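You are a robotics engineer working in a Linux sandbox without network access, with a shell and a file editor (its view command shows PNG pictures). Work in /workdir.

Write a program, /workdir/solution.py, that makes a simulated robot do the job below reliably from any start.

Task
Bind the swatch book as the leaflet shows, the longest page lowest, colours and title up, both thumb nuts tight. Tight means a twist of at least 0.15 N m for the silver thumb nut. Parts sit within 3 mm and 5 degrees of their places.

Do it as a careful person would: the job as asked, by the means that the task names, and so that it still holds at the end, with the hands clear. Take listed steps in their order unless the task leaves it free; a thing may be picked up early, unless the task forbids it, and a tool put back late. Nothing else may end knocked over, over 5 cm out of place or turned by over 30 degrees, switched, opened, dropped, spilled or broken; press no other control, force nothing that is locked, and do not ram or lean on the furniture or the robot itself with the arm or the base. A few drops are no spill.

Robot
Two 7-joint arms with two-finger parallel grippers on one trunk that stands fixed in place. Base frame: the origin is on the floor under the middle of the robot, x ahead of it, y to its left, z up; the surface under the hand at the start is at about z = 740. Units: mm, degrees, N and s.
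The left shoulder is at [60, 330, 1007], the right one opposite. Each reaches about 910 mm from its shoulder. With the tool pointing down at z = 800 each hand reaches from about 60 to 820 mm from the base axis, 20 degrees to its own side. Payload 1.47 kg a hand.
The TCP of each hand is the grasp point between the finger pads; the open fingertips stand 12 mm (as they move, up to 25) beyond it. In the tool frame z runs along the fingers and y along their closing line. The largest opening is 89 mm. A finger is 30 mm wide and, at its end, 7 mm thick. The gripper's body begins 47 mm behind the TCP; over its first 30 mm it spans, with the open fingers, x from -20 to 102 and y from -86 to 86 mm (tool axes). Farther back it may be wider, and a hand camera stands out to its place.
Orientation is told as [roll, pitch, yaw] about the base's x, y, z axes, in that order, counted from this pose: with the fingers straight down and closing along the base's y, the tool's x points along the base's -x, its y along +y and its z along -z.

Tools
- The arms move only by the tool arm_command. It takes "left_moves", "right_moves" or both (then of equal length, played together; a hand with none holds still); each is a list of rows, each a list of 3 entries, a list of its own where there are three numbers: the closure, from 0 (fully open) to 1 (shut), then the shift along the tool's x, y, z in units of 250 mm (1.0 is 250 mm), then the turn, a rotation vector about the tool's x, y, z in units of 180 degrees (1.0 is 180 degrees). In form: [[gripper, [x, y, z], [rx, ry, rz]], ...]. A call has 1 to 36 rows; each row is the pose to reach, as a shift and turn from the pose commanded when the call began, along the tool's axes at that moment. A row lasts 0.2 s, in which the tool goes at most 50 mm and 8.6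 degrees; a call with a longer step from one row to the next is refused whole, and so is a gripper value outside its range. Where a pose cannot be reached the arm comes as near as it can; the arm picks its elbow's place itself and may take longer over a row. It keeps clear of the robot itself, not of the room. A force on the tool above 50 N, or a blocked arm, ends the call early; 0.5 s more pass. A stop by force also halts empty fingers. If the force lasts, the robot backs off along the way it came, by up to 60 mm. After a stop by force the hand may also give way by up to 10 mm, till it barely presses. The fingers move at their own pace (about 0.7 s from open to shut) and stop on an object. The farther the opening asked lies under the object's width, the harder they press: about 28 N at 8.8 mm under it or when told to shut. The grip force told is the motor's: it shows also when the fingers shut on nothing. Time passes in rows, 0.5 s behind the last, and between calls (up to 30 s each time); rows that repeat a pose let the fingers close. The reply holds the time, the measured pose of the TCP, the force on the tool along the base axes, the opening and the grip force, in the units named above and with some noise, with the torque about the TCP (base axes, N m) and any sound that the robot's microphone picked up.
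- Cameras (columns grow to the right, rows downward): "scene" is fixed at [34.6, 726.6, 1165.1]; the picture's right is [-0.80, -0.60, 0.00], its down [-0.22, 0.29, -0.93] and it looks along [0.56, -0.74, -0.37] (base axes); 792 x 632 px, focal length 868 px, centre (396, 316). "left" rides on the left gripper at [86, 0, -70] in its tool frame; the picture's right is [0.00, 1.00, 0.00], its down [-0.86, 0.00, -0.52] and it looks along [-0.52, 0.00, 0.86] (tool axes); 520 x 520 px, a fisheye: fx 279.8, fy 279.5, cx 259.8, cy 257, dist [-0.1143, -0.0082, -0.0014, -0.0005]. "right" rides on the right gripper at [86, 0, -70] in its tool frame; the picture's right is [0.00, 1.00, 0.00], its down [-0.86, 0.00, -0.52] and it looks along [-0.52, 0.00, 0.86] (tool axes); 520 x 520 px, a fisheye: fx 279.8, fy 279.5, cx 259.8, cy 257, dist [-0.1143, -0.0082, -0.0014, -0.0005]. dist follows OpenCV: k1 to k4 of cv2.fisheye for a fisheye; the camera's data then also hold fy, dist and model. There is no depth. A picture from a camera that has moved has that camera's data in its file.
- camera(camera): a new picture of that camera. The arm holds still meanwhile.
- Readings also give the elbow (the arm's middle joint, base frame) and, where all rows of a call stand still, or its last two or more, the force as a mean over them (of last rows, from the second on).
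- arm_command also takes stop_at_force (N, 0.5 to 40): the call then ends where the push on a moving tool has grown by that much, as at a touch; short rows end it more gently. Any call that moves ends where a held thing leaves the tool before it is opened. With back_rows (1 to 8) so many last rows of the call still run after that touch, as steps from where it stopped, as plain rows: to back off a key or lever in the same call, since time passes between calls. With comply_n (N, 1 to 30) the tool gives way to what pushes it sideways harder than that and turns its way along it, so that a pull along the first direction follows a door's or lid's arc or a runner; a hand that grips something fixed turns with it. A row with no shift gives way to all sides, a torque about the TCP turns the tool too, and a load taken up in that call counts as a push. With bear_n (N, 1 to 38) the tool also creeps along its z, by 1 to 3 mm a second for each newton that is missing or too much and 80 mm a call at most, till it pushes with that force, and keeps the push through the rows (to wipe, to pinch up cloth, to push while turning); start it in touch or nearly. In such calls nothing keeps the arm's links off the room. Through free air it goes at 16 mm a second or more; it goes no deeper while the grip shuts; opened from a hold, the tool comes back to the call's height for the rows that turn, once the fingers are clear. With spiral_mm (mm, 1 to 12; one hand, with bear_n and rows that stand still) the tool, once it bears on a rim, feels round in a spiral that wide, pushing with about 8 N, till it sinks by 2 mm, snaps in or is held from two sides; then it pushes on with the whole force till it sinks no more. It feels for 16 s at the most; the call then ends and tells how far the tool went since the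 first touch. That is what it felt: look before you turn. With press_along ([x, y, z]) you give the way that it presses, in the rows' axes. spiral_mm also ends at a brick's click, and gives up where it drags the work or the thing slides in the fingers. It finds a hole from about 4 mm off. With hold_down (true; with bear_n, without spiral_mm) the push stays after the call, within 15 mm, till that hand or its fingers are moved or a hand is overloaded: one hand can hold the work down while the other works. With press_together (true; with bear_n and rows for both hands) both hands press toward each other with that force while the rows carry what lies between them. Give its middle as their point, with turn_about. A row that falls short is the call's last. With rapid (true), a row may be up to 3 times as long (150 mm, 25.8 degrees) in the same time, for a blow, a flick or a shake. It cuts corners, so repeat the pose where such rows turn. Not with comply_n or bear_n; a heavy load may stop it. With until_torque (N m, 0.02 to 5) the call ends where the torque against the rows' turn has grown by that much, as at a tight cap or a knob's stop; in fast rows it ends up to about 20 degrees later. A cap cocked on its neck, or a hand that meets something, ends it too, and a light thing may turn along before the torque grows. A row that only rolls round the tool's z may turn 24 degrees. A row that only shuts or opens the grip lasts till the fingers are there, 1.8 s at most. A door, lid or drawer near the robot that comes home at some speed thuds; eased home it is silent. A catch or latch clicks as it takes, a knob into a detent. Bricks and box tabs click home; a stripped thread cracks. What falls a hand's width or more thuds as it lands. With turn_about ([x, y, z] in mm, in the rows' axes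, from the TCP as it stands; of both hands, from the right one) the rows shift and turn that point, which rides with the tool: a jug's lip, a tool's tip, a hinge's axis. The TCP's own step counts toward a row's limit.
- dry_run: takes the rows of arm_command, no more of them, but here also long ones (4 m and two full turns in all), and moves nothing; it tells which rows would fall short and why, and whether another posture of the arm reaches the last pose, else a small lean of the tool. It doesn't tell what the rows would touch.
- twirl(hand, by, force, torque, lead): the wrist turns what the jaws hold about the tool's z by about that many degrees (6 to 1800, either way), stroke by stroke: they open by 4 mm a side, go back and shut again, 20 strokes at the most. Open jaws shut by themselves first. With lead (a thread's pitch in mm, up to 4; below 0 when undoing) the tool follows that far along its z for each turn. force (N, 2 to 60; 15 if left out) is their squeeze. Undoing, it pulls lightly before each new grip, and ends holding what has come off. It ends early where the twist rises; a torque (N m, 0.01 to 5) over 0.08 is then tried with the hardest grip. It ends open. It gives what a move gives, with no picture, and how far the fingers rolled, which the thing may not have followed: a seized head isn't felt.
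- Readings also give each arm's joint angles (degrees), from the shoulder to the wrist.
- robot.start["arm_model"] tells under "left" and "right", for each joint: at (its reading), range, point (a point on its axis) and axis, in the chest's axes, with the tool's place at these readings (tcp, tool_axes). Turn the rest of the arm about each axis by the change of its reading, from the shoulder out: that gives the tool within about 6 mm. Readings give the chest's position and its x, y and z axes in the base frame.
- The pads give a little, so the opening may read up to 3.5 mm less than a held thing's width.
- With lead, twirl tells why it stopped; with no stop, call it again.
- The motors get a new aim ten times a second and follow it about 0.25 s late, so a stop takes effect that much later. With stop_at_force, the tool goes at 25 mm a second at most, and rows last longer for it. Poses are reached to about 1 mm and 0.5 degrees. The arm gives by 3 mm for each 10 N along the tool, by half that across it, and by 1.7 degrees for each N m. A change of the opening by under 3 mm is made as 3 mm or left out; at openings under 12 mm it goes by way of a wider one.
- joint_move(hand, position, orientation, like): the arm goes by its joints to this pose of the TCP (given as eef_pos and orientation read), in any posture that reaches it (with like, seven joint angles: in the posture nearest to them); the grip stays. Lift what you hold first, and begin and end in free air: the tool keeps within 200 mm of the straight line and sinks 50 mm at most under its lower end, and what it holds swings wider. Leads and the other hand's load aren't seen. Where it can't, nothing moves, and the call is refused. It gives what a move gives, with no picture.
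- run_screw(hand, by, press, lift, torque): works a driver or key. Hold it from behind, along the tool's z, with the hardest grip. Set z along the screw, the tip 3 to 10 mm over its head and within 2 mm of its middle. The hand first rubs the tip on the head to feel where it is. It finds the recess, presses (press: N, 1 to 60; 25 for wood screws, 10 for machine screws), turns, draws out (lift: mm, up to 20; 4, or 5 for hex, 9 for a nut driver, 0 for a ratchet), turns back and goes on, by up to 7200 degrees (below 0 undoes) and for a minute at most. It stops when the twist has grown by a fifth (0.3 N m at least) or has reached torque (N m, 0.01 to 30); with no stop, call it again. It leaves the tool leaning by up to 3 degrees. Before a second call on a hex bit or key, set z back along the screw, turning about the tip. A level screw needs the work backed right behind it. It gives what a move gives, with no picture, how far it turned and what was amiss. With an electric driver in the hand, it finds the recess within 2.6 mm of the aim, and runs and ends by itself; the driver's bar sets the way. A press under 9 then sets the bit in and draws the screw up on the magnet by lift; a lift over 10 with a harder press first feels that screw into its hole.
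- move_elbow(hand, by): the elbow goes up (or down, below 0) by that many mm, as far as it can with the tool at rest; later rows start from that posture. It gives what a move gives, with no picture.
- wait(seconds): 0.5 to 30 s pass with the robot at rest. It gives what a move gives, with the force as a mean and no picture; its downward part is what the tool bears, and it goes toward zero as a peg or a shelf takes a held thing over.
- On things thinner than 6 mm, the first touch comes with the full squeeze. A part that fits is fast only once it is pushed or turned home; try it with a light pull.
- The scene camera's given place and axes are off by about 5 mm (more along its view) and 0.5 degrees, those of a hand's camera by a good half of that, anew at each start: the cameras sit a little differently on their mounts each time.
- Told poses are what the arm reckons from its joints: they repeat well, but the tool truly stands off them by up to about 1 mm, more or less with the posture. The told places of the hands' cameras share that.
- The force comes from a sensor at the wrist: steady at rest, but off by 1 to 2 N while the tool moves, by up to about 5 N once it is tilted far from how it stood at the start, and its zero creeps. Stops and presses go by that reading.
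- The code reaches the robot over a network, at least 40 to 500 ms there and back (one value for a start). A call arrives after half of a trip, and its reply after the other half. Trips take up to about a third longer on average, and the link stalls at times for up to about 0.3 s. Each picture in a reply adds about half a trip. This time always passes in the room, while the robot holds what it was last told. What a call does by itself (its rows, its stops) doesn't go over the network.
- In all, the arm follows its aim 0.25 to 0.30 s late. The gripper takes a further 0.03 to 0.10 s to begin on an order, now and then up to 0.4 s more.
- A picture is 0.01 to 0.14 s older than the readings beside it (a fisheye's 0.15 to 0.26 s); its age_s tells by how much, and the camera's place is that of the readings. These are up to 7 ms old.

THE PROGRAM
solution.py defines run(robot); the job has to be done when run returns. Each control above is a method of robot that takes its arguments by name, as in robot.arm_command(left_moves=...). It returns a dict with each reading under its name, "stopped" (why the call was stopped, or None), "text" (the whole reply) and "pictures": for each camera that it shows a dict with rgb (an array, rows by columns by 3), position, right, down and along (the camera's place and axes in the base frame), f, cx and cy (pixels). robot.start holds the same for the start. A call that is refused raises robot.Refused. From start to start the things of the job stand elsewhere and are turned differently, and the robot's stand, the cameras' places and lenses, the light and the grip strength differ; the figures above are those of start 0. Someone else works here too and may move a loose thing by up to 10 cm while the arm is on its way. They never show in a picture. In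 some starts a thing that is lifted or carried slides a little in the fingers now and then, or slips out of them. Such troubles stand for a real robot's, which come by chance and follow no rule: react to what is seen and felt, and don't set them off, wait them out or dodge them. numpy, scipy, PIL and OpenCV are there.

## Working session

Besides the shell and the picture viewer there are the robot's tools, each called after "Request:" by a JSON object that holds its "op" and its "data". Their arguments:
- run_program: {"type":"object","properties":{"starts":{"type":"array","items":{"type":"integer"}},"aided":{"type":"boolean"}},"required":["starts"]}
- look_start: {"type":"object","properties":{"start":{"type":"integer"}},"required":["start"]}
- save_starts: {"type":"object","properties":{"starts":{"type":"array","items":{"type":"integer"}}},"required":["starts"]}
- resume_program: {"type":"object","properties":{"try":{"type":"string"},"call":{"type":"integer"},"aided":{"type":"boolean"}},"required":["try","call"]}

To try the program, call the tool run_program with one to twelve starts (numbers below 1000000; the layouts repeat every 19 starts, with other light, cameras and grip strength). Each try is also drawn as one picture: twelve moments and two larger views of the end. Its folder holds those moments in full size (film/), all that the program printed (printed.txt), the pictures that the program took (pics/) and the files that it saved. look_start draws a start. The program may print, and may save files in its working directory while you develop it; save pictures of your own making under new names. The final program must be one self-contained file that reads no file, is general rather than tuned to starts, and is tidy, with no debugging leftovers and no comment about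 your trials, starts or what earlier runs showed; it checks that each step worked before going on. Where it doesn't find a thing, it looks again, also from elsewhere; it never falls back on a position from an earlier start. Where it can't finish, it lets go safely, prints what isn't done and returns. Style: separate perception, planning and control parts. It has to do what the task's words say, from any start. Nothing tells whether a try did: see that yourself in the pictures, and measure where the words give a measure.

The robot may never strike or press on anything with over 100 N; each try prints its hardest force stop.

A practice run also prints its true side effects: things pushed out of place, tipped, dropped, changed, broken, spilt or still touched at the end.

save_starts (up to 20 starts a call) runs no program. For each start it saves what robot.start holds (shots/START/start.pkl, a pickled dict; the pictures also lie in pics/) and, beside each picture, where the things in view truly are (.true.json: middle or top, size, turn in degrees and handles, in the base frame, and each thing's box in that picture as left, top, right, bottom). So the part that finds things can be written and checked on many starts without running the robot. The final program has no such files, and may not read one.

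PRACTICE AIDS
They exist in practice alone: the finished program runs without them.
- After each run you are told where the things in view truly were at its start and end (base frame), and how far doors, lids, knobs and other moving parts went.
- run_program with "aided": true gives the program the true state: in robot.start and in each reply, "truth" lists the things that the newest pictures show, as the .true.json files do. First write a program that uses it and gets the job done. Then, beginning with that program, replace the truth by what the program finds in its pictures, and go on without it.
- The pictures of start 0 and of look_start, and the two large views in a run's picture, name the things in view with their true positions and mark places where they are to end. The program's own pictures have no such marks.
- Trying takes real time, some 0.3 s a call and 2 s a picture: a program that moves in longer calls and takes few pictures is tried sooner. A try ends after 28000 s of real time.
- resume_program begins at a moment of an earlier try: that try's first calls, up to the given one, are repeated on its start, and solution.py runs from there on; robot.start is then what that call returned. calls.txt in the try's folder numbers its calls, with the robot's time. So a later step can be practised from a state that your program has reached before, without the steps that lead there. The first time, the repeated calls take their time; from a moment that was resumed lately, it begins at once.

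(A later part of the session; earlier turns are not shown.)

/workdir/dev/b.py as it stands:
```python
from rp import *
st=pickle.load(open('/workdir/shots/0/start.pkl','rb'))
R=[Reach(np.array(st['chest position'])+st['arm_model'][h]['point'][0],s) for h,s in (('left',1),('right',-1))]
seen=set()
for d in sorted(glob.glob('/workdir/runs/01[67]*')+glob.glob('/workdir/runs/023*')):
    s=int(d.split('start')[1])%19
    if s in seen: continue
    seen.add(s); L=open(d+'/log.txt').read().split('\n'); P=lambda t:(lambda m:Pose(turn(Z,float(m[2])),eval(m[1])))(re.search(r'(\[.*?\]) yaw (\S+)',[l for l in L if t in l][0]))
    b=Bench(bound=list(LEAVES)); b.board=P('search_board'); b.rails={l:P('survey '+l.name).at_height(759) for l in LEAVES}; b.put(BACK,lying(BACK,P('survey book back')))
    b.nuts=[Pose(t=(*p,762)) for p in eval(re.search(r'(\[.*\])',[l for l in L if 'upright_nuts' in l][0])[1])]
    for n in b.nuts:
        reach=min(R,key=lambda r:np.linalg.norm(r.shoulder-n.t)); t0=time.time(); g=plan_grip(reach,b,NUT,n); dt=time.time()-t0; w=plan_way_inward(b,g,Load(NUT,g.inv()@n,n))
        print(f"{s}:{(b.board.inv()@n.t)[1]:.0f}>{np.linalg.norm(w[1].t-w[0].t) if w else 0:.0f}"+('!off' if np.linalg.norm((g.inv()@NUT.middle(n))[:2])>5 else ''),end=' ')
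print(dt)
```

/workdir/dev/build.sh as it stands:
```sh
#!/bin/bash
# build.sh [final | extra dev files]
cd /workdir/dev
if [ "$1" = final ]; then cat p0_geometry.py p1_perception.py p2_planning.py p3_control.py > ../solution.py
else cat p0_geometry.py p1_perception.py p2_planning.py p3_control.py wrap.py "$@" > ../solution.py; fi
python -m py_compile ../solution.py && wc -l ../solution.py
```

```bash
cd /workdir/dev; cat p2_planning.py
```

```text
# ======================================================================================
# Planning
# ======================================================================================

MAX_STRETCH = 635.0
CARRY_Z = BOARD_Z + BACK.thickness + POST_HEIGHT + 12  # the lowest point of a hand or its load on the way
TWIRL_OPENING = NUT.width + 12
TWIRL_WINDING, TWIRL_STROKE = 315.0, 135.0  # keep the turning hand's camera away from the holding hand


def seat(leaf):
    """A bound leaf's pose in the frame of the back."""
    height = sum(layer.thickness for layer in LEAVES[:LEAVES.index(leaf) + 1])
    return Pose(t=BACK.holes()[0] - leaf.holes()[0] + height * Z)


def nut_seat(post):
    """A tight nut's pose in the frame of the back."""
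    return Pose(t=BACK.holes()[post] + (seat(COVER).t[2] + NUT.thickness) * Z)


def post_top(post):
    return BACK.holes()[post] + POST_HEIGHT * Z


def is_seated(leaf, pose, book):
    off = book.inv() @ (pose @ leaf.holes()) - seat(leaf) @ leaf.holes()
    return (np.abs(off) < (2.0, 2.0, 4.0)).all() and angle_between(pose.R[:, 2], book.R[:, 2]) < 4


@dataclass
class Bench:
    """What is known of the things on the table."""
    board: Pose = field(default_factory=lambda: Pose(turn(Z, -90), (560, 0, BOARD_Z)))
    plates: dict = field(default_factory=dict)
    rails: dict = field(default_factory=dict)
    nuts: list = field(default_factory=list)
    bound: list = field(default_factory=list)
    fastened: list = field(default_factory=list)
    failed_grips: list = field(default_factory=list)

    @property
    def book(self):
        return self.plates[BACK]

    @property
    def top(self):
        return ([BACK] + self.bound)[-1]

    def put(self, part, pose):
        """Notes where a part has left the hand."""
        if part is NUT:
            self.nuts.append(pose)
        else:
            self.plates[part] = pose
            self.plates.update({leaf: self.book @ seat(leaf) for leaf in self.bound})

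    def known_nuts(self):
        return [NUT.middle(nut) for nut in self.nuts + [self.book @ nut_seat(post) for post in self.fastened]]

    def stack(self, book):
        return [leaf.box(book @ seat(leaf), 1.0, seat(leaf).t[2]) for leaf in self.bound]

    def on_book(self, point):
        return BACK.box(self.book).distance(np.append(point[:2], self.book.t[2])) <= 0

    def landmarks(self):
        """Boxes round all that is known to stand out in a picture of the board."""
        corners = product((-BOARD.length / 2, BOARD.length / 2), (-BOARD.width / 2, BOARD.width / 2), [0.0])
        return self.obstacles() + [Box(self.board @ Pose(t=corner), (-4, -4, -4), (4, 4, 8)) for corner in corners]

    def obstacles(self, without=None):
        """Boxes round everything but the part that has the pose `without`."""
        leaflet = Box(self.board @ Pose(turn(X, -22), (0, BOARD.width / 2 + 15, -8)), (-280, 0, 0), (280, 50, 320))
        boxes = [leaflet] + [NUT.box(nut) for nut in self.nuts if nut is not without]
        boxes += [plate.box(pose) for plate, pose in self.plates.items() if pose is not without and plate not in self.bound]
        if self.book is not without:
            boxes += self.stack(self.book) + [NUT.box(self.book @ nut_seat(post)) for post in (0, 1)]
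        for (leaf, pose), x in product(self.rails.items(), (-RAIL_SPAN / 2, RAIL_SPAN / 2)):
            boxes.append(Box(pose, (x - 5, -leaf.width / 2, -RAIL_HEIGHT), (x + 5, leaf.width / 2, 0)))
        return boxes


@dataclass
class Load:
    """A part in the jaws: its pose in the tool's frame, and the pose that it was taken from."""
    part: Part
    held: Pose
    origin: Pose

    @property
    def cant(self):
        """How far the part is from square to the fingers."""
        return angle_between(self.held.R[:, 2], -Z)

    def boxes(self, tool):
        """The part and the hand that holds it."""
        return hand_boxes(tool, self.part.width) + [self.part.box(tool @ self.held)]


def lowest_point(boxes):
    return min(box.points()[:, 2].min() for box in boxes)


def clearance(boxes, obstacles):
    points = np.vstack([box.points() for box in boxes])
    return min(float(obstacle.distance(points).min()) for obstacle in obstacles)


def lean_of(tool):
    return shortest_turn(-Z, tool.R[:, 2])


def yaw_of(tool):
    return heading((lean_of(tool).T @ tool.R @ DOWN)[:, 0])


def upright_tool(point, yaw):
    return Pose(turn(Z, yaw) @ DOWN, point)


def pinch(part, depth, yaw=0.0, along=0.0):
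    """The tool in a part's frame, shut on its width with the fingertips `depth` under its top."""
    return upright_tool((along, 0.0, finger_reach(part.width) - depth), yaw)


def opening_for(part, tool):
    """How far the jaws open to take a part: less where that would put one finger much lower than the other."""
    return min(part.width + (16.0 if abs(tool.R[2, 1]) < 0.12 else 8.0), MAX_OPENING)


def finger_sink(part, tool):
    """How far the lower fingertip sinks as the jaws shut on a part."""
    opening = opening_for(part, tool)
    rise = abs(tool.R[2, 1]) * (opening - part.width) / 2
    return max(finger_reach(part.width) - finger_reach(opening) + 0.4 - rise, 0.0)


class Reach:
    """Where one arm can go. `side` is 1 for the left arm and -1 for the right one."""

    def __init__(self, shoulder, side):
        self.shoulder, self.side = shoulder, side

    def stretch(self, tool):
        """The distance that upper arm and forearm have to span."""
        axis = tool.R[:, 2]
        span = self.shoulder - (tool.t - 247.0 * axis)
        return float(np.hypot(span @ axis, np.linalg.norm(np.cross(span, axis)) - 76.0))

    def bearing(self, point):
        return heading(point - self.shoulder)

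    def winding(self, tool):
        """How far the wrist is wound from its stop, 0 to 360, with the elbow up."""
        return self.side * (yaw_of(tool) - self.bearing(tool.t)) % 360

    def wound(self, point, winding):
        return upright_tool(point, self.bearing(point) + self.side * winding)

    def leaned(self, tool, about=None, axis=None):
        """The tool, leaned about a point no more than it takes to be in reach, and that lean."""
        about = tool.t if about is None else about
        outward = unit(np.cross(tool.t - self.shoulder, Z))
        axis = outward if axis is None else axis * np.sign(axis @ outward)
        for lean in range(46):
            leaned = tool.turned(turn(axis, lean), about)
            if self.stretch(leaned) <= MAX_STRETCH:
                break
        return leaned, lean

    def viewpoint(self, point, rise, winding):
        """The tool pose from which the camera looks down on a point from about `rise` + 70 mm up."""
        tool = self.wound(point + rise * Z, winding)
        return self.leaned(tool.moved(tool.R[:, 0] * 0.3 * (rise - 110) * (rise > 110)), point)[0]


def path(start, target, yaw_change, step):
    """Poses from one tool pose to another, at most `step` mm and 8 degrees apart."""
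    leans = [Rotation.from_matrix(lean_of(tool)).as_rotvec(degrees=True) for tool in (start, target)]
    angle = np.hypot(yaw_change, np.linalg.norm(leans[1] - leans[0])) * 1.05
    count = int(np.ceil(max(np.linalg.norm(target.t - start.t) / step, angle / 8.0, 1)))
    return [Pose(turn(leans[0] + share * (leans[1] - leans[0]), 1.0) @ turn(Z, yaw_of(start) + share * yaw_change) @ DOWN,
                 start.t + share * (target.t - start.t)) for share in np.arange(1, count + 1) / count]


def nut_grips(pose):
    """The ways to pinch a nut's disc, each with its cost. A tilted nut is best taken by its two sides that still stand
    upright. If it lies on its side or its face, the hand leans the same way and takes it with the fingers' lower corners."""
    disc = pose @ (-NUT_DISC / 2 * Z)
    lean, aside = (np.interp(pose.tilt, (60, 90, 180), values) for values in ((0, 30, 30), (0, 4, 11)))
    if 6 < pose.tilt < 170:
        ways = product([heading(pose.R[:, 2])], (0, 180), (0, -30, 30, -60, 60))
    else:
        ways = product(range(0, 360, 15), [180], [0])
    return [(Pose(turn(Z, way + askew) @ turn(Y, lean), disc) @ pinch(NUT, 5.0, yaw, along - aside), 25.0 * (bool(askew) + bool(along)))
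            for (way, yaw, askew), along in product(ways, [0] if lean else (0, -9, 9))]


def plate_grips(plate, pose):
    frame = pose if pose.tilt > 2.5 else pose.levelled()
    return [(frame @ pinch(plate, 6.0, yaw, along), abs(along) / 5) for yaw, along in product((0, 180), (0, -18, 18))]


def alike(grip, other):
    return np.linalg.norm(grip.t - other.t) < 10 and abs(grip.R[:, 1] @ other.R[:, 1]) > 0.9


def plan_grip(reach, bench, part, pose):
    """The best tool pose at which to shut the jaws on a part."""
    obstacles, plans = bench.obstacles(without=pose), []
    for tool, cost in nut_grips(pose) if part is NUT else plate_grips(part, pose):
        tool = reach.leaned(tool, part.middle(pose), None if part is NUT else tool.R[:, 0])[0]
        slant = abs(tool.R[:, 1] @ pose.R[:, 2]) * part.width / 2
        tool = tool @ Pose(t=slant * abs(tool.R[:, 2] @ pose.R[:, 2]) * Z)
        room = clearance(hand_boxes(tool, opening_for(part, tool)), obstacles)
        winding = reach.winding(tool)
        cost += 2 * slant + 2 * max(10 - room, 0) + 5 * max(-room, 0)
        cost += abs(winding - 110) / 60 + 2 * max(abs(winding - 180) - 150, 0)
        plans.append((cost + 40 * sum(alike(tool, failed) for failed in bench.failed_grips), tool))
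    return min(plans, key=lambda plan: plan[0])[1]


def plan_way_inward(bench, tool, load):
    """Tool poses that take a load from the board's rim, where it could fall off the table, low over the board
    and inwards as far as there is room."""
    place, inner = (bench.board.inv() @ tool.t)[:2], np.array([BOARD.length, BOARD.width]) / 2 - 40
    shift = bench.board.R[:, :2] @ (np.clip(place, -inner, inner) - place)
    low = tool.moved(max(BOARD_Z + 5 - lowest_point(load.boxes(tool)), 3) * Z)
    obstacles = bench.obstacles(without=load.origin)
    way = list(takewhile(lambda step: clearance(load.boxes(step), obstacles) > 5, path(low, low.moved(shift), 0.0, 5.0)))
    return [low, way[-1]] if len(way) > 2 else []


def free_spots(bench, part, without):
    """Level poses on the board with room for the part and the fingers round it."""
    obstacles, half = bench.obstacles(without), np.array([part.length, part.width]) / 2 + (25 if part is NUT else 4)
    spots = [bench.board @ Pose(t=(x, y, part.thickness)) for x, y in
             product(np.arange(-320, 321, 10), np.arange(-140, 141, 10)) if abs(y) + half[1] < BOARD.width / 2]
    margin = 30.0 if part is NUT else 10.0
    return [spot for spot in spots if clearance([part.box(spot)], obstacles) > margin
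            and min(part.box(spot).distance(box.points()).min() for box in obstacles) > margin]


def book_in_reach(reaches, book, slack):
    """Whether each arm could turn the nut on its side, and lay a leaf with little lean, with the book `slack` mm nearer."""
    book = book.moved(-slack * X)
    return all(reach.stretch(book @ nut_seat(post) @ pinch(NUT, -5.0)) <= MAX_STRETCH
               and reach.leaned(book @ seat(COVER) @ pinch(COVER, -10.0))[1] <= 5 for post, reach in enumerate(reaches))


def plan_work_place(reaches, bench):
    """The nearest free place at which both arms can work on the book, or None."""
    spots = [Pose(bench.book.R, spot.t) for spot in free_spots(bench, BACK, bench.book)]
    spots = [spot for spot in spots if book_in_reach(reaches, spot, -5)]
    return min(spots, key=lambda spot: np.linalg.norm(spot.t - bench.book.t), default=None)


def plan_rest(reaches, bench, load):
    """Where the first of these arms can put its load down so that each can take it again with upright fingers."""
    part, origin = load.part, load.origin
    if part is NUT:
        spots = free_spots(bench, NUT, origin)
    else:
        taken = [pose.t for plate, pose in bench.plates.items() if plate is not part and plate not in bench.bound]
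        spots = [rails.moved(part.thickness * Z) for rails in bench.rails.values()
                 if part is not BACK and all(np.linalg.norm(rails.t - other) > 55 for other in taken)]

    def cost(spot):
        stretches = [reach.stretch(spot @ pinch(part, -40.0)) for reach in reaches]
        cramped = max(420 - stretches[0], 0) if load.cant > 55 else 0
        return (20 * max(max(stretches) + 15 - MAX_STRETCH, 0) + 3 * cramped + 1e3 * bench.on_book(spot.t)
                + np.linalg.norm(spot.t - origin.t))

    return min(spots + [origin.levelled()] * (part is not NUT or not spots), key=cost)


def plan_release(reach, bench, load, spot):
    """The tool pose that puts a load on a spot. A canted one is turned so far that it falls level, or as far
    as the hand can lean: the camera mustn't meet the board."""
    part = load.part
    tool, middle = spot @ load.held.inv(), part.middle(spot)
    lean = min(load.cant, max(load.cant - 22, 30), 63 if tool.R[2, 0] > 0 else 30)
    tool = tool.turned(turn(unit(np.cross(tool.R[:, 2], -Z)), load.cant - lean), middle)
    tool = tool.moved(max(BOARD_Z - lowest_point(hand_boxes(tool, part.width)), 0) * Z)
    obstacles = bench.obstacles(without=load.origin)

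    def cost(turned):
        room = clearance(hand_boxes(turned, part.width + 9), obstacles)
        return abs(reach.winding(turned) - 180) / 10 + max(reach.stretch(turned) - MAX_STRETCH, 0) + 3 * max(5 - room, 0)

    yaws = range(0, 360, 20) if part is NUT else [0]
    return reach.leaned(min((tool.turned(turn(Z, yaw), middle) for yaw in yaws), key=cost), middle)[0]


def plan_sighting(book, held, ahead):
    """An upright tool pose with the held leaf beside its place, so that the back's edges show."""
    toward_camera = np.sign(book.R[:, 0] @ (book @ held.inv()).R[:, 0])
    tool = book @ Pose(t=(-12 * toward_camera, ahead, 0)) @ held.inv()
    return upright_tool(tool.t, yaw_of(tool)).at_height(BOARD_Z)


def plan_laying(reach, book, leaf, held, rise):
    """The tool pose that has the held leaf's holes so far above their seat."""
    place = book @ seat(leaf).moved(rise * Z)
    return reach.leaned(place @ held.inv(), place @ leaf.holes().mean(0), place.R[:, 0])[0]


def plan_nut_carry(reach, held, foot):
    """The tool pose, wound up for a stroke, that has the foot of the held nut at a point."""
    tool = reach.wound(foot, TWIRL_WINDING)
    return tool.moved(foot - tool @ held @ (-NUT.thickness * Z))


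def plan_stroke(reach, book, post, height):
    """The tool pose, wound up for a stroke, at a nut that stands so high above its seat."""
    return reach.wound(book @ nut_seat(post) @ pinch(NUT, 9.5 - height).t, TWIRL_WINDING)


def plan_hold(reach, book):
    """The shut fingers, leaned away from the other hand, on the front steps at their end of the book."""
    lean = turn(Y, -32 * reach.side)
    tip = np.array([-52.0 * reach.side, -20.0, seat(PAGES[2]).t[2] + 4])
    return book @ upright_tool(tip + finger_reach(0) * Z, -90).turned(lean, tip)
```

```bash
cd /workdir/dev; sed -n 1,340p p3_control.py
```

```text
# ======================================================================================
# Control: one arm
# ======================================================================================

class Setback(Exception):
    """A step didn't work; it may be tried again after a new look."""


class Dropped(Setback):
    def __init__(self, part, pose):
        super().__init__(f"the {part.name} slipped out of the fingers")
        self.part, self.pose = part, lying(part, pose)


class BookMoved(Setback):
    def __init__(self):
        super().__init__("the book isn't where it was")


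class Arm:
    """An arm with its gripper and its camera."""

    def __init__(self, robot, hand):
        self.robot, self.hand = robot, hand
        side = 1 if hand == "left" else -1
        self.reach = Reach(np.array(robot.start["chest position"]) + robot.start["arm_model"][hand]["point"][0], side)
        self.correction, self.gains = Pose(), np.ones(3, np.float32)
        self.opening = MAX_OPENING
        self.load = None
        self.note(robot.start)

    def note(self, reply):
        """Takes in the readings of a reply, and returns why its call was stopped."""
        angles = reply[f"{self.hand}_orientation"]
        self.tool = Pose(Rotation.from_euler("xyz", angles, degrees=True).as_matrix() @ DOWN, reply[f"{self.hand}_eef_pos"])
        self.width, self.joints = reply[f"{self.hand}_width"], reply[f"{self.hand}_joint angles"]
        self.force = np.array(reply[f"{self.hand}_force"], float)
        return reply["stopped"]

    def play(self, poses, **options):
        """Passes through tool poses; returns why it stopped early, if it did."""
        closure, start = 1 - self.opening / MAX_OPENING, self.tool
        for first in range(0, len(poses), 20):
            steps = [start.inv() @ pose for pose in poses[first:first + 20]]
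            rows = [[closure, (step.t / 250).tolist(), (Rotation.from_matrix(step.R).as_rotvec() / np.pi).tolist()]
                    for step in steps]
            stopped = self.note(self.robot.arm_command(**{f"{self.hand}_moves": rows}, **options))
            if stopped:
                return stopped
            start = start @ steps[-1]
        return None

    def path_to(self, target, step):
        """The way to a pose on which the wrist doesn't run into its stop."""
        reach = self.reach
        roughly = (reach.side * (reach.winding(target) - 180 - self.joints[6])
                   + reach.bearing(target.t) - reach.bearing(self.tool.t))
        change = wrapped(yaw_of(target) - yaw_of(self.tool))
        if abs(change) > 10:
            change += 360 * round((roughly - change) / 360)
        return path(self.tool, target, change, step)

    def error(self, target):
        return np.linalg.norm(target.t - self.tool.t), np.degrees(Rotation.from_matrix(target.R.T @ self.tool.R).magnitude())

    def move(self, target, step=40.0):
        for _ in range(2):
            stopped = self.play(self.path_to(target, step))
            self.check_load()
            if stopped:
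                raise Setback(f"the {self.hand} arm was {stopped}")
            if max(self.error(target)) < 5:
                return
        raise Setback(f"the {self.hand} arm fell short")

    def settle(self, target):
        """The arm goes in steps of about 1 mm and half a degree; this finds the step nearest to a pose."""
        for _ in range(5):
            miss, yaw = target.t - self.tool.t, wrapped(yaw_of(target) - yaw_of(self.tool))
            if np.linalg.norm(miss[:2]) < 0.6 and abs(miss[2]) < 0.7 and abs(yaw) < 0.35:
                break
            self.play([Pose(turn(Z, 0.7 * yaw * (abs(yaw) >= 0.35)) @ self.tool.R, self.tool.t + 0.7 * miss)])
        self.check_load()

    def feel(self, shift, force=3.5, step=1.5):
        """Shifts slowly; returns whether it touched something on the way."""
        stopped = self.play(path(self.tool, self.tool.moved(shift), 0.0, step), stop_at_force=force)
        self.check_load()
        return bool(stopped)

    def lowest(self, tool):
        return lowest_point(self.load.boxes(tool) if self.load else hand_boxes(tool, self.width))

    def raised(self, tool):
        """The pose from which a tool pose is approached and to which it is left, clear of all parts."""
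        return self.reach.leaned(tool.moved(max(CARRY_Z - self.lowest(tool), 0) * Z))[0]

    def rise(self):
        if self.lowest(self.tool) < CARRY_Z - 3:
            self.move(self.raised(self.tool), 12.0)

    def travel(self, target):
        """Goes up, over and down to a pose."""
        self.rise()
        over = self.raised(target)
        sag = max(CARRY_Z - 4 - min(map(self.lowest, self.path_to(over, 40.0))), 0)
        if sag > 0:
            self.move(self.reach.leaned(self.tool.moved(sag * Z))[0])
            self.move(self.reach.leaned(over.moved(sag * Z))[0], 30.0)
        self.move(over, 30.0 if self.load else 45.0)
        if max(self.error(target)) > 2:
            self.move(target, 10.0)

    def arrive(self, target):
        """Travels to a pose at which the arm is to work, and sees that its shoulder has room to turn."""
        self.travel(target)
        if abs(self.joints[0]) > 110:
            self.straighten()
            self.travel(target)

    def set_jaws(self, opening):
        self.opening = float(np.clip(opening, 0, MAX_OPENING))
        self.play([self.tool])

    def holds(self, part):
        return abs(self.width - part.width) < 4.5

    def check_load(self):
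        if self.load and not self.holds(self.load.part):
            load, self.load = self.load, None
            raise Dropped(load.part, self.tool @ load.held)

    def take(self, part, pose, grip):
        """Pinches a part from above. The fingertips sink as they shut, so the hand first feels how deep they can go."""
        if self.load:
            raise Setback(f"the {self.load.part.name} is still in the fingers")
        opening = opening_for(part, grip)
        sink, approach = finger_sink(part, grip), grip @ Pose(t=-22 * Z)
        self.rise()
        self.set_jaws(opening)
        self.travel(approach)
        self.settle(approach)
        self.feel((22 + sink) * grip.R[:, 2])
        if sink - (grip.inv() @ self.tool.t)[2] > 4.5 and self.lowest(self.tool) > BOARD_Z + 1:
            raise Setback(f"the fingers met something beside the {part.name}")
        self.play([self.tool.moved(-sink * grip.R[:, 2])])
        self.set_jaws(part.width - 10)
        if not self.holds(part):
            self.set_jaws(max(opening, self.width + 6))
            raise Setback(f"the fingers didn't shut on the {part.name}")
        self.load = Load(part, self.tool.inv() @ pose, pose)

    def let_go(self):
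        """Opens the jaws a little and draws the hand out; returns where the part was."""
        load, self.load = self.load, None
        self.set_jaws(load.part.width + 9)
        pose = self.tool @ load.held
        self.rise()
        return pose

    def put_down(self, tool):
        """Lowers the load till it or the fingers touch down, and lets go."""
        self.travel(tool.moved(20 * Z))
        self.feel(-35 * Z)
        return self.let_go()

    def look(self):
        self.play([self.tool])
        picture = self.robot.camera(camera=self.hand)["pictures"][self.hand]
        return View(picture, self.correction, self.gains, self.tool, gripper_boxes(self.tool, self.width))

    def look_from(self, tool):
        self.rise()
        if not self.load:
            self.opening = MAX_OPENING
        self.travel(tool)
        return self.look()

    def park(self):
        home = self.reach.wound(self.reach.shoulder + (430, 170 * self.reach.side, -50), 110)
        if self.error(home)[0] > 20:
            self.rise()
            self.move(home)

    def straighten(self):
        """Brings the arm, high over the table, into a posture with the elbow up."""
        tool = self.reach.wound(self.reach.shoulder + (450, -100 * self.reach.side, -40), 150)
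        self.rise()
        if self.tool.t[2] < tool.t[2] - 50:
            self.play(self.path_to(self.reach.leaned(self.tool.at_height(tool.t[2] - 50))[0], 40.0))
        self.note(self.robot.joint_move(hand=self.hand, position=tool.t.tolist(), orientation=[0.0, 0.0, wrapped(yaw_of(tool))],
                                        like=[12.0, 5.0, 0.0, 110.0, 0.0, 65.0, -30.0]))


# ======================================================================================
# Control: looking
# ======================================================================================

class Scout:
    """Carries the hand cameras about and keeps the model of the bench up to date."""

    def __init__(self, arms, bench):
        self.arms, self.bench = arms, bench
        self.book_heights = {}

    def engage(self, arm):
        """Clears the other arm out of this one's way."""
        for other in self.arms:
            if other is not arm:
                other.park()
        return arm

    def arms_from(self, point):
        return sorted(self.arms, key=lambda arm: np.linalg.norm(arm.reach.shoulder - point))

    def nearest_arm(self, point):
        return self.engage(self.arms_from(point)[0])

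    def overviews(self, attempt):
        """A picture of each half of the board, from another place at each attempt."""
        ahead, rise, winding = ((0, 230, 180), (-70, 200, 60), (60, 260, 150), (-90, 300, 300))[attempt % 4]
        views = {}
        for arm in sorted(self.arms, key=lambda arm: arm.reach.side * arm.tool.t[1]):  # first the one that is in the way
            point = self.bench.board @ (-190 * arm.reach.side, ahead, 0)
            views[arm] = arm.look_from(arm.reach.viewpoint(point, rise, winding))
        return [views[arm] for arm in self.arms]

    def survey(self):
        """Finds the board, the plates with the rails under them, and the nuts that are plain to see."""
        bench, board = self.bench, None
        for attempt in range(5):
            views = self.overviews(attempt)
            board = board or search_board(views, bench.board)
            if board is None:
                continue
            bench.board = board
            for arm, view in zip(self.arms, views):
                arm.gains *= view.balance(board)
            for plate in [BACK] + LEAVES:
                fit = None if plate in bench.plates else search_plate(views, plate, board, (860, 440))
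                if fit:
                    bench.plates[plate] = fit.pose.levelled()
            if len(bench.plates) == len(LEAVES) + 1:
                bench.nuts = [Pose(t=point) for point in upright_nuts(views, board.moved(NUT.thickness * Z), (760, 340), 2)]
                bench.rails = {leaf: bench.plates[leaf].at_height(BOARD_Z + RAIL_HEIGHT) for leaf in LEAVES}
                return
        raise Setback("not found: " + ", ".join(plate.name for plate in [BACK] + LEAVES if plate not in bench.plates))

    def calibrate(self, arm):
        """Finds how the arm's camera sits on its mount, from several views of one page."""
        reach = self.engage(arm).reach
        page = min(PAGES, key=lambda page: abs(np.linalg.norm(self.bench.plates[page].t - reach.shoulder) - 450))
        arm.correction = Pose()
        pose, _ = self.locate(arm, page)
        views = []
        for rise, winding, lean in ((150, 110, 0), (65, 45, 0), (60, 110, 22), (50, 180, -22), (65, 240, 0), (50, 300, 0)):
            tool = reach.wound(pose.t + rise * Z, winding)
            views.append(arm.look_from(reach.leaned(tool.turned(turn(tool.R[:, 1], lean), pose.t), pose.t)[0]))
        correction, pose, agreement = fit_camera_mount(views, page, pose)
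        if agreement < 0.75:
            raise Setback(f"the views of the {page.name} don't agree")
        arm.correction, self.bench.plates[page] = correction, pose

    def look_over(self, arm, plate):
        """A view from above the place where a plate is thought to be, with the camera at one of its ends."""
        pose, reach = self.bench.plates[plate], arm.reach
        tools = [upright_tool(pose.t + 60 * Z, pose.yaw + half_turn) for half_turn in (0, 180)]
        tool = min(tools, key=lambda tool: abs(reach.winding(tool) - 140))
        return self.engage(arm).look_from(reach.leaned(tool, pose.t)[0])

    def search(self, arm, plate):
        """Looks for a plate that isn't where it was: first nearby, then all over the board."""
        last = self.bench.plates[plate]
        fit = search_plate([arm.look_from(arm.reach.viewpoint(last.t, 190, 150))], plate, last.levelled(), (420, 420))
        for attempt in range(4):
            fit = fit or search_plate(self.overviews(attempt), plate, self.bench.board, (900, 500))
        if fit is None:
            raise Setback(f"the {plate.name} wasn't found")
        return fit.pose

    def locate(self, arm, plate, view=None):
        """The pose of a plate, and the view from close above that shows it."""
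        for _ in range(4):
            guess, view = self.bench.plates[plate], view or self.look_over(arm, plate)
            fit = best_plate_fit([view], plate, guess)
            self.bench.plates[plate] = fit.pose if fit else self.search(arm, plate)
            if fit and np.linalg.norm(fit.pose.t - guess.t) < 20:
                return fit.pose, view
            view = None
        raise Setback(f"the {plate.name} can't be made out")

    def fit_book(self, arm, view, guess, leaves=()):
        """Notes where a view shows the back, near a guess and under the bound and other leaves; returns whether it does."""
        guess, leeway = lying(BACK, guess), 1.5
        if arm in self.book_heights:
            guess, leeway = guess.at_height(self.book_heights[arm]), 0.3
        fit = fit_plate([view], BACK, guess, (5, 5, leeway, 0.3, 0.3, 3), 3, [*self.bench.stack(guess), *leaves])
        if fit.sure:
            self.bench.put(BACK, fit.pose.levelled())
            self.book_heights.setdefault(arm, fit.pose.t[2])
        return fit.sure

    def locate_book(self, arm):
        """Finds the book by its topmost plate, or by its back if something lies on that plate; returns the view of it."""
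        bench, top = self.bench, self.bench.top
        view = self.look_over(arm, top)
        if top is BACK or best_plate_fit([view], top, bench.plates[top]) or not self.fit_book(arm, view, bench.book):
            pose, view = self.locate(arm, top, view)
            bench.put(BACK, lying(BACK, pose if top is BACK else pose @ seat(top).inv()))
            self.fit_book(arm, view, bench.book)
        return view

    def sees_seated(self, arm, leaf):
        pose, view = self.locate(arm, leaf)
        self.fit_book(arm, view, pose @ seat(leaf).inv(), [leaf.box(pose)])
        return is_seated(leaf, pose, self.bench.book)

    def sight_load(self, arm, views):
        """Measures, in the same pictures, how the load sits in the hand and where the book lies."""
        bench, load = self.bench, arm.load
        load.held = self.fit_load(views[-1], load)
        for view in views:
            view.blockers.append(load.part.box(view.tool @ load.held, 2.0))
        guess = self.book_for(arm)
        fit = fit_plate(views, BACK, guess, (5, 5, 0.3, 0.1, 0.1, 3), 3, bench.stack(guess))
        if not fit.sure:
            raise BookMoved()
        bench.put(BACK, fit.pose.levelled())

    def book_for(self, arm):
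        """The book at the height at which this arm's camera sees it."""
        return self.bench.book.at_height(self.book_heights[arm])

    @staticmethod
    def fit_load(view, load):
        """The load's pose in the frame of the tool."""
        part, guess = load.part, view.tool @ load.held
        fit = fit_held_nut(view, guess) if part is NUT else fit_plate([view], part, guess, FREE, 8)
```

```bash
cd /workdir/dev; sed -n 340,660p p3_control.py
```

```text
        fit = fit_held_nut(view, guess) if part is NUT else fit_plate([view], part, guess, FREE, 8)
        if (fit.marks if part in (NUT, COVER) else fit.outline) < 0.7:
            raise Setback(f"the {part.name} can't be made out in the fingers")
        return view.tool.inv() @ fit.pose

    def examine_nut(self, arm, near):
        """The pose of the nut near a point, from two or three sides, or None."""
        views = []
        for rise, winding, back in ((100, 110, 50), (80, 40, 0), (80, 230, 0)):
            tool = arm.reach.viewpoint(near, rise, winding)
            views.append(arm.look_from(arm.reach.leaned(tool.moved(-back * tool.R[:, 0]), near)[0]))
            fit = best_nut_fit(views, near, self.bench.known_nuts()) if len(views) > 1 else None
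            if fit and (len(views) == 3 or (fit.pose.tilt < 6 and fit.outline > 0.75)):
                return settled_nut(views, fit.pose)
        return None

    def find_nuts(self, count):
        """Looks over the board unless so many loose nuts are known, and further afield as long as none is."""
        bench = self.bench
        for attempt in range(1, 5):
            if len(bench.nuts) >= (count if attempt == 1 else 1):
                return
            views, size = self.overviews(attempt), (780, 340) if attempt < 3 else (1000, 400)
            spots = upright_nuts(views, bench.board.moved(NUT.thickness * Z), size, 4)
            spots += small_things(views, bench.board.moved(5 * Z), size, bench.landmarks(), 3)
            if attempt == 2:
                spots += list(bench.book @ np.outer((-55, 0, 55), X) + 20 * Z)
            for point in spots:
                if len(bench.nuts) < count and all(np.linalg.norm((point - nut)[:2]) > 28 for nut in bench.known_nuts()):
                    bench.nuts += filter(None, [self.examine_nut(self.nearest_arm(point), point)])
        if not bench.nuts:
            raise Setback("no loose thumb nut was found")

    def nut_height(self, view, post):
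        """How far the nut on a post stands above its seat; None if there is no nut on that post."""
        target = self.bench.book @ nut_seat(post)
        fits = [fit_nut([view], target.moved(z * Z), (0.5, 0.5, 3, 0.5, 0.5, 0.5)) for z in (0, 3, 6)]
        fit = max(fits, key=lambda fit: fit.outline)
        return fit.pose.t[2] - target.t[2] if fit.outline > 0.7 else None


# ======================================================================================
# The job
# ======================================================================================

FULL_TWIST, LEAST_TWIST = 0.23, 0.17  # N m; a nut is tight from 0.15 on


class Binder:
    def __init__(self, robot):
        self.robot = robot
        self.arms = [Arm(robot, "left"), Arm(robot, "right")]
        self.reaches = [arm.reach for arm in self.arms]
        self.bench = Bench()
        self.scout = Scout(self.arms, self.bench)
        self.home = None
        self.book_ready = False

    def bind(self):
        steps = [("find the parts", self.prepare)]
        steps += [(f"thread the {leaf.name}", lambda leaf=leaf: self.thread(leaf)) for leaf in LEAVES]
        steps += [(f"tighten the {arm.hand} thumb nut", lambda post=post: self.fasten(post)) for post, arm in enumerate(self.arms)]
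        undone = [name for name, _ in dropwhile(lambda step: self.attempt(*step), steps)]
        for name, step in (("put the book back in its place", self.return_book), ("clear the hands", self.clear_hands)):
            if not self.attempt(name, step):
                undone.append(name)
        print("Not done: " + "; ".join(undone) if undone else "The swatch book is bound.")

    def attempt(self, name, step):
        """Repeats a step till it tells that it is done, or till the same setback has come too often."""
        troubles = Counter()
        for _ in range(14):
            try:
                if step():
                    return True
            except (Setback, self.robot.Refused) as trouble:
                self.note(f"To {name}", trouble)
                self.recover()
                troubles[str(trouble)] += 1
                if troubles[str(trouble)] == 5:
                    break
        return False

    def note(self, when, trouble):
        print(f"{when}: {trouble}")
        if isinstance(trouble, BookMoved):
            self.book_ready = False
        if isinstance(trouble, Dropped):
            self.bench.put(trouble.part, trouble.pose)

    def recover(self):
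        """Frees the hands and gives the arms a fresh posture."""
        arms = sorted(self.arms, key=lambda arm: arm.load is not None)
        for remedy, arm in product((self.withdraw, Arm.straighten, self.lay_aside), arms):
            try:
                remedy(arm)
            except (Setback, self.robot.Refused) as trouble:
                self.note("While recovering", trouble)

    def withdraw(self, arm):
        self.lay_aside(arm)
        arm.park()

    def clear_hands(self):
        for arm in self.arms:
            self.withdraw(arm)
        return True

    def prepare(self):
        for arm in self.arms:
            arm.straighten()
        self.scout.survey()
        for arm in self.arms:
            self.scout.calibrate(arm)
        return True

    def pick(self, arm, part, pose):
        grip = plan_grip(arm.reach, self.bench, part, pose)
        try:
            arm.take(part, pose, grip)
        except Setback:
            self.bench.failed_grips.append(grip)
            raise
        self.bench.failed_grips.clear()
        for tool in plan_way_inward(self.bench, arm.tool, arm.load) if part is NUT else ():
            arm.move(tool, 10.0)
        arm.rise()

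    def place(self, arm, spot):
        part, tool = arm.load.part, plan_release(arm.reach, self.bench, arm.load, spot)
        pose = self.scout.engage(arm).put_down(tool)
        self.bench.put(part, pose.levelled().at_height(spot.t[2]))
        if angle_between(tool.R[:, 2], -Z) > 45:  # coming straight back from such a lean may flip the wrist
            arm.straighten()

    def lay_aside(self, arm, taker=None):
        """Puts the arm's load, if it has one, where it or another arm can take it anew."""
        if arm.load:
            self.place(arm, plan_rest([arm.reach, (taker or arm).reach], self.bench, arm.load))

    def move_book(self, target):
        bench, scout = self.bench, self.scout
        arm = scout.nearest_arm(bench.book.t)
        scout.locate_book(arm)
        self.home = self.home or bench.book
        self.pick(arm, BACK, bench.book)
        self.place(arm, target)
        scout.locate_book(arm)

    def fetch_book(self):
        """Has each camera find the book, and moves it unless both arms can work on it."""
        bench, scout = self.bench, self.scout
        for arm in scout.arms_from(bench.book.t):
            scout.locate_book(arm)
            if not book_in_reach(self.reaches, bench.book, 5):
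                place = plan_work_place(self.reaches, bench)
                if place is None:
                    raise Setback("there is no room for the book in reach of both arms")
                self.move_book(place)
                return False
        self.book_ready = len(scout.book_heights) == len(self.arms)
        return self.book_ready

    def return_book(self):
        if self.home and np.linalg.norm((self.home.t - self.bench.book.t)[:2]) > 5:
            self.move_book(self.home)
            return False
        return True

    def thread(self, leaf):
        """One try at getting a leaf over the posts and down on the stack."""
        bench, scout = self.bench, self.scout
        if not (self.book_ready or self.fetch_book()):
            return False
        arm = scout.nearest_arm(bench.plates[leaf].t)
        self.pick(arm, leaf, scout.locate(arm, leaf)[0])
        if arm.load.cant < 7:
            sightings = [arm.raised(plan_sighting(bench.book, arm.load.held, ahead)) for ahead in (-22, 26)]
            arm.arrive(sightings[0])
            scout.sight_load(arm, [arm.look(), arm.look_from(sightings[1])])
        if arm.load.cant >= 7:
            self.lay_aside(arm)
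            return False
        self.lower_leaf(arm, leaf)
        arm.let_go()
        bench.put(leaf, bench.book @ seat(leaf))
        if not scout.sees_seated(arm, leaf):
            raise Setback(f"the {leaf.name} doesn't lie on the stack")
        bench.bound.append(leaf)
        return True

    def lower_leaf(self, arm, leaf):
        """Lowers the held leaf over the posts, again and a little aside while it stays on top of one."""
        book, held = self.bench.book, arm.load.held
        clear = POST_HEIGHT - seat(leaf).t[2] + leaf.thickness
        for aside in (0 * X, 0.8 * X, -0.8 * X):
            tool = plan_laying(arm.reach, book @ Pose(t=aside), leaf, held, clear + 4)
            arm.travel(tool)
            arm.settle(tool)
            arm.feel(-(clear + 6) * Z, 3.0, 1.2)
            if (book.inv() @ arm.tool @ held @ leaf.holes())[:, 2].max() - leaf.thickness < POST_HEIGHT - POST_TIP:
                return
        raise Setback(f"the {leaf.name} stands on a post")

    def fasten(self, post):
        """One try at getting a nut on a post, and tight."""
        bench, scout = self.bench, self.scout
        arm, holder = self.arms[post], self.arms[1 - post]
        if not (self.book_ready or self.fetch_book()):
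            return False
        height = scout.nut_height(scout.locate_book(arm), post)
        if not book_in_reach(self.reaches, bench.book, 10):
            raise BookMoved()
        if height is not None:
            arm.set_jaws(TWIRL_OPENING)
            arm.arrive(plan_stroke(arm.reach, bench.book, post, height))
            self.hold_book(holder)
        elif self.fetch_nut(arm, 2 - post):
            height = self.start_nut(arm, holder, post)
        else:
            return False
        tight = self.run_down(arm, post, height)
        arm.rise()
        holder.rise()
        height = scout.nut_height(scout.locate_book(arm), post)
        if not tight or height is None or height > 2:
            raise Setback("the nut isn't down and tight")
        bench.fastened.append(post)
        return True

    def fetch_nut(self, arm, needed):
        """Takes a nut; returns whether it is now square in this arm's jaws."""
        bench, scout = self.bench, self.scout
        scout.find_nuts(needed)
        nut = min(bench.nuts, key=lambda nut: np.linalg.norm(nut.t - arm.reach.shoulder))
        bench.nuts.remove(nut)
        upright = arm.reach.stretch(upright_tool(nut.t + 30 * Z, 0)) <= MAX_STRETCH
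        taker = scout.engage(arm) if upright else scout.nearest_arm(nut.t)
        pose = scout.examine_nut(taker, NUT.middle(nut) + NUT.thickness / 2 * Z)
        if pose is None:
            raise Setback("the nut isn't where it was")
        self.pick(taker, NUT, pose)
        if taker is arm and arm.load.cant < 2:
            return True
        self.lay_aside(taker, arm)
        return False

    def gauge_nut(self, arm, post):
        """Rests the held nut on the cover, which tells how deep it sits in the jaws; returns a view of that."""
        load = arm.load
        spot = self.scout.book_for(arm) @ ((0.35, 1, 1) * BACK.holes()[post] + seat(COVER).t[2] * Z)
        arm.arrive(plan_nut_carry(arm.reach, load.held, spot + 20 * Z))
        if not arm.feel(-27 * Z, 3.0):
            raise Setback("the nut missed the cover")
        load.held.t[2] = (arm.tool.inv() @ spot)[2] - NUT.thickness
        view = arm.look()
        load.held = self.scout.fit_load(view, load)
        return view

    def start_nut(self, arm, holder, post):
        """Slips the held nut over the tip of a post and has the book held; returns the nut's height over its seat."""
        load = arm.load
        for _ in range(3):
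            gauging = self.gauge_nut(arm, post)
            over = plan_nut_carry(arm.reach, load.held, self.bench.book @ post_top(post) + 12 * Z)
            self.scout.sight_load(arm, [gauging, arm.look_from(over)])
            if load.cant > 4 or abs(load.held.t[0]) > 8 or load.held.t[2] + NUT.thickness < finger_reach(NUT.width) + 1.5:
                raise Setback("the nut sits askew in the fingers")
            slipped_on = self.probe_post(arm, post)
            self.hold_book(holder)  # also before lifting: a nut that is part way on takes the book along
            if slipped_on:
                return POST_HEIGHT - POST_TIP - seat(COVER).t[2]
            arm.rise()
            holder.park()
        raise Setback("the nut doesn't go over the post")

    def probe_post(self, arm, post):
        """Lowers the held nut on a post, again and a little aside while it stays on top; returns whether it slipped on."""
        load, top = arm.load, self.bench.book @ post_top(post)
        for aside in 0.8 * np.array([0 * X, 0 * X, X, -X, Y, -Y, 2 * X, -2 * X]):
            tool = plan_nut_carry(arm.reach, load.held, top + 3 * Z + arm.tool.R @ aside)
            arm.move(tool, 10.0)
            arm.settle(tool)
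            arm.feel(-(POST_TIP + 7) * Z, 3.0, 1.0)
            sunk = top[2] - (arm.tool @ load.held @ (-NUT.thickness * Z))[2]
            slid = np.linalg.norm(self.scout.fit_load(arm.look(), load).t - load.held.t)
            if sunk > POST_TIP / 2 or slid > 0.8:
                return abs(sunk - POST_TIP) < POST_TIP / 2 and slid < 2
        return False

    def hold_book(self, arm):
        tool = plan_hold(arm.reach, self.bench.book)
        arm.set_jaws(0)
        arm.arrive(tool.moved(15 * Z))
        if not arm.feel(-25 * Z):
            raise Setback("the holding hand missed the book")
        arm.play([arm.tool] * 5, bear_n=12, press_along=(-Z @ arm.tool.R).tolist(), hold_down=True)

    def run_down(self, arm, post, height):
        """Turns the nut under the hand down its thread; returns whether it came tight."""
        arm.load, twist, stops = None, FULL_TWIST, 0
        arm.set_jaws(TWIRL_OPENING)
        while stops < 2 and height > -3:
            arm.move(plan_stroke(arm.reach, self.bench.book, post, max(height, 0)))
            stopped = arm.note(self.robot.twirl(hand=arm.hand, by=TWIRL_STROKE, force=15, torque=twist, lead=NUT_PITCH))
            if stopped and "torque" not in stopped:
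                raise Setback(stopped)
            stops += bool(stopped)
            if not stopped:
                height -= NUT_PITCH * TWIRL_STROKE / 360
            if not stopped and height < -0.2:  # the fingers slip before they give this twist
                twist = max(twist - 0.03, LEAST_TWIST)
        return stops == 2


def run(robot):
    Binder(robot).bind()
```

```bash
cd /workdir/dev; sed -i "s/\[l for l in L if t in l\]\[0\]/[l for l in L if t in l and 'None' not in l][0]/" b.py; timeout 550 python b.py
```

```text
0:133>14 1:82>0 1:-71>0 2:-132>22 2:-132>22 3:97>0 3:-67>0 4:-80>0 4:142>32 5:-117>0 6:71>0 6:-91>0 8:125>15 8:135>0 9:87>0 9:-74>0 11:-119>0 11:128>15 13:134>24 13:-103>0 10:-96>0 10:-61>0 12:139>29 14:-121>11 15:-68>0 15:-83>0 16:92>0 16:-69>0 17:80>0 17:-110>0 18:-75>0 18:-123>13 0.07397317886352539
```

```bash
cd /workdir/dev; mkdir -p bak4; cp p*.py bak4/; ./build.sh final; grep -n "open(\|pickle\|truth" ../solution.py; awk 'length>130' ../solution.py | wc -l
```

```text
1734 ../solution.py
2
```

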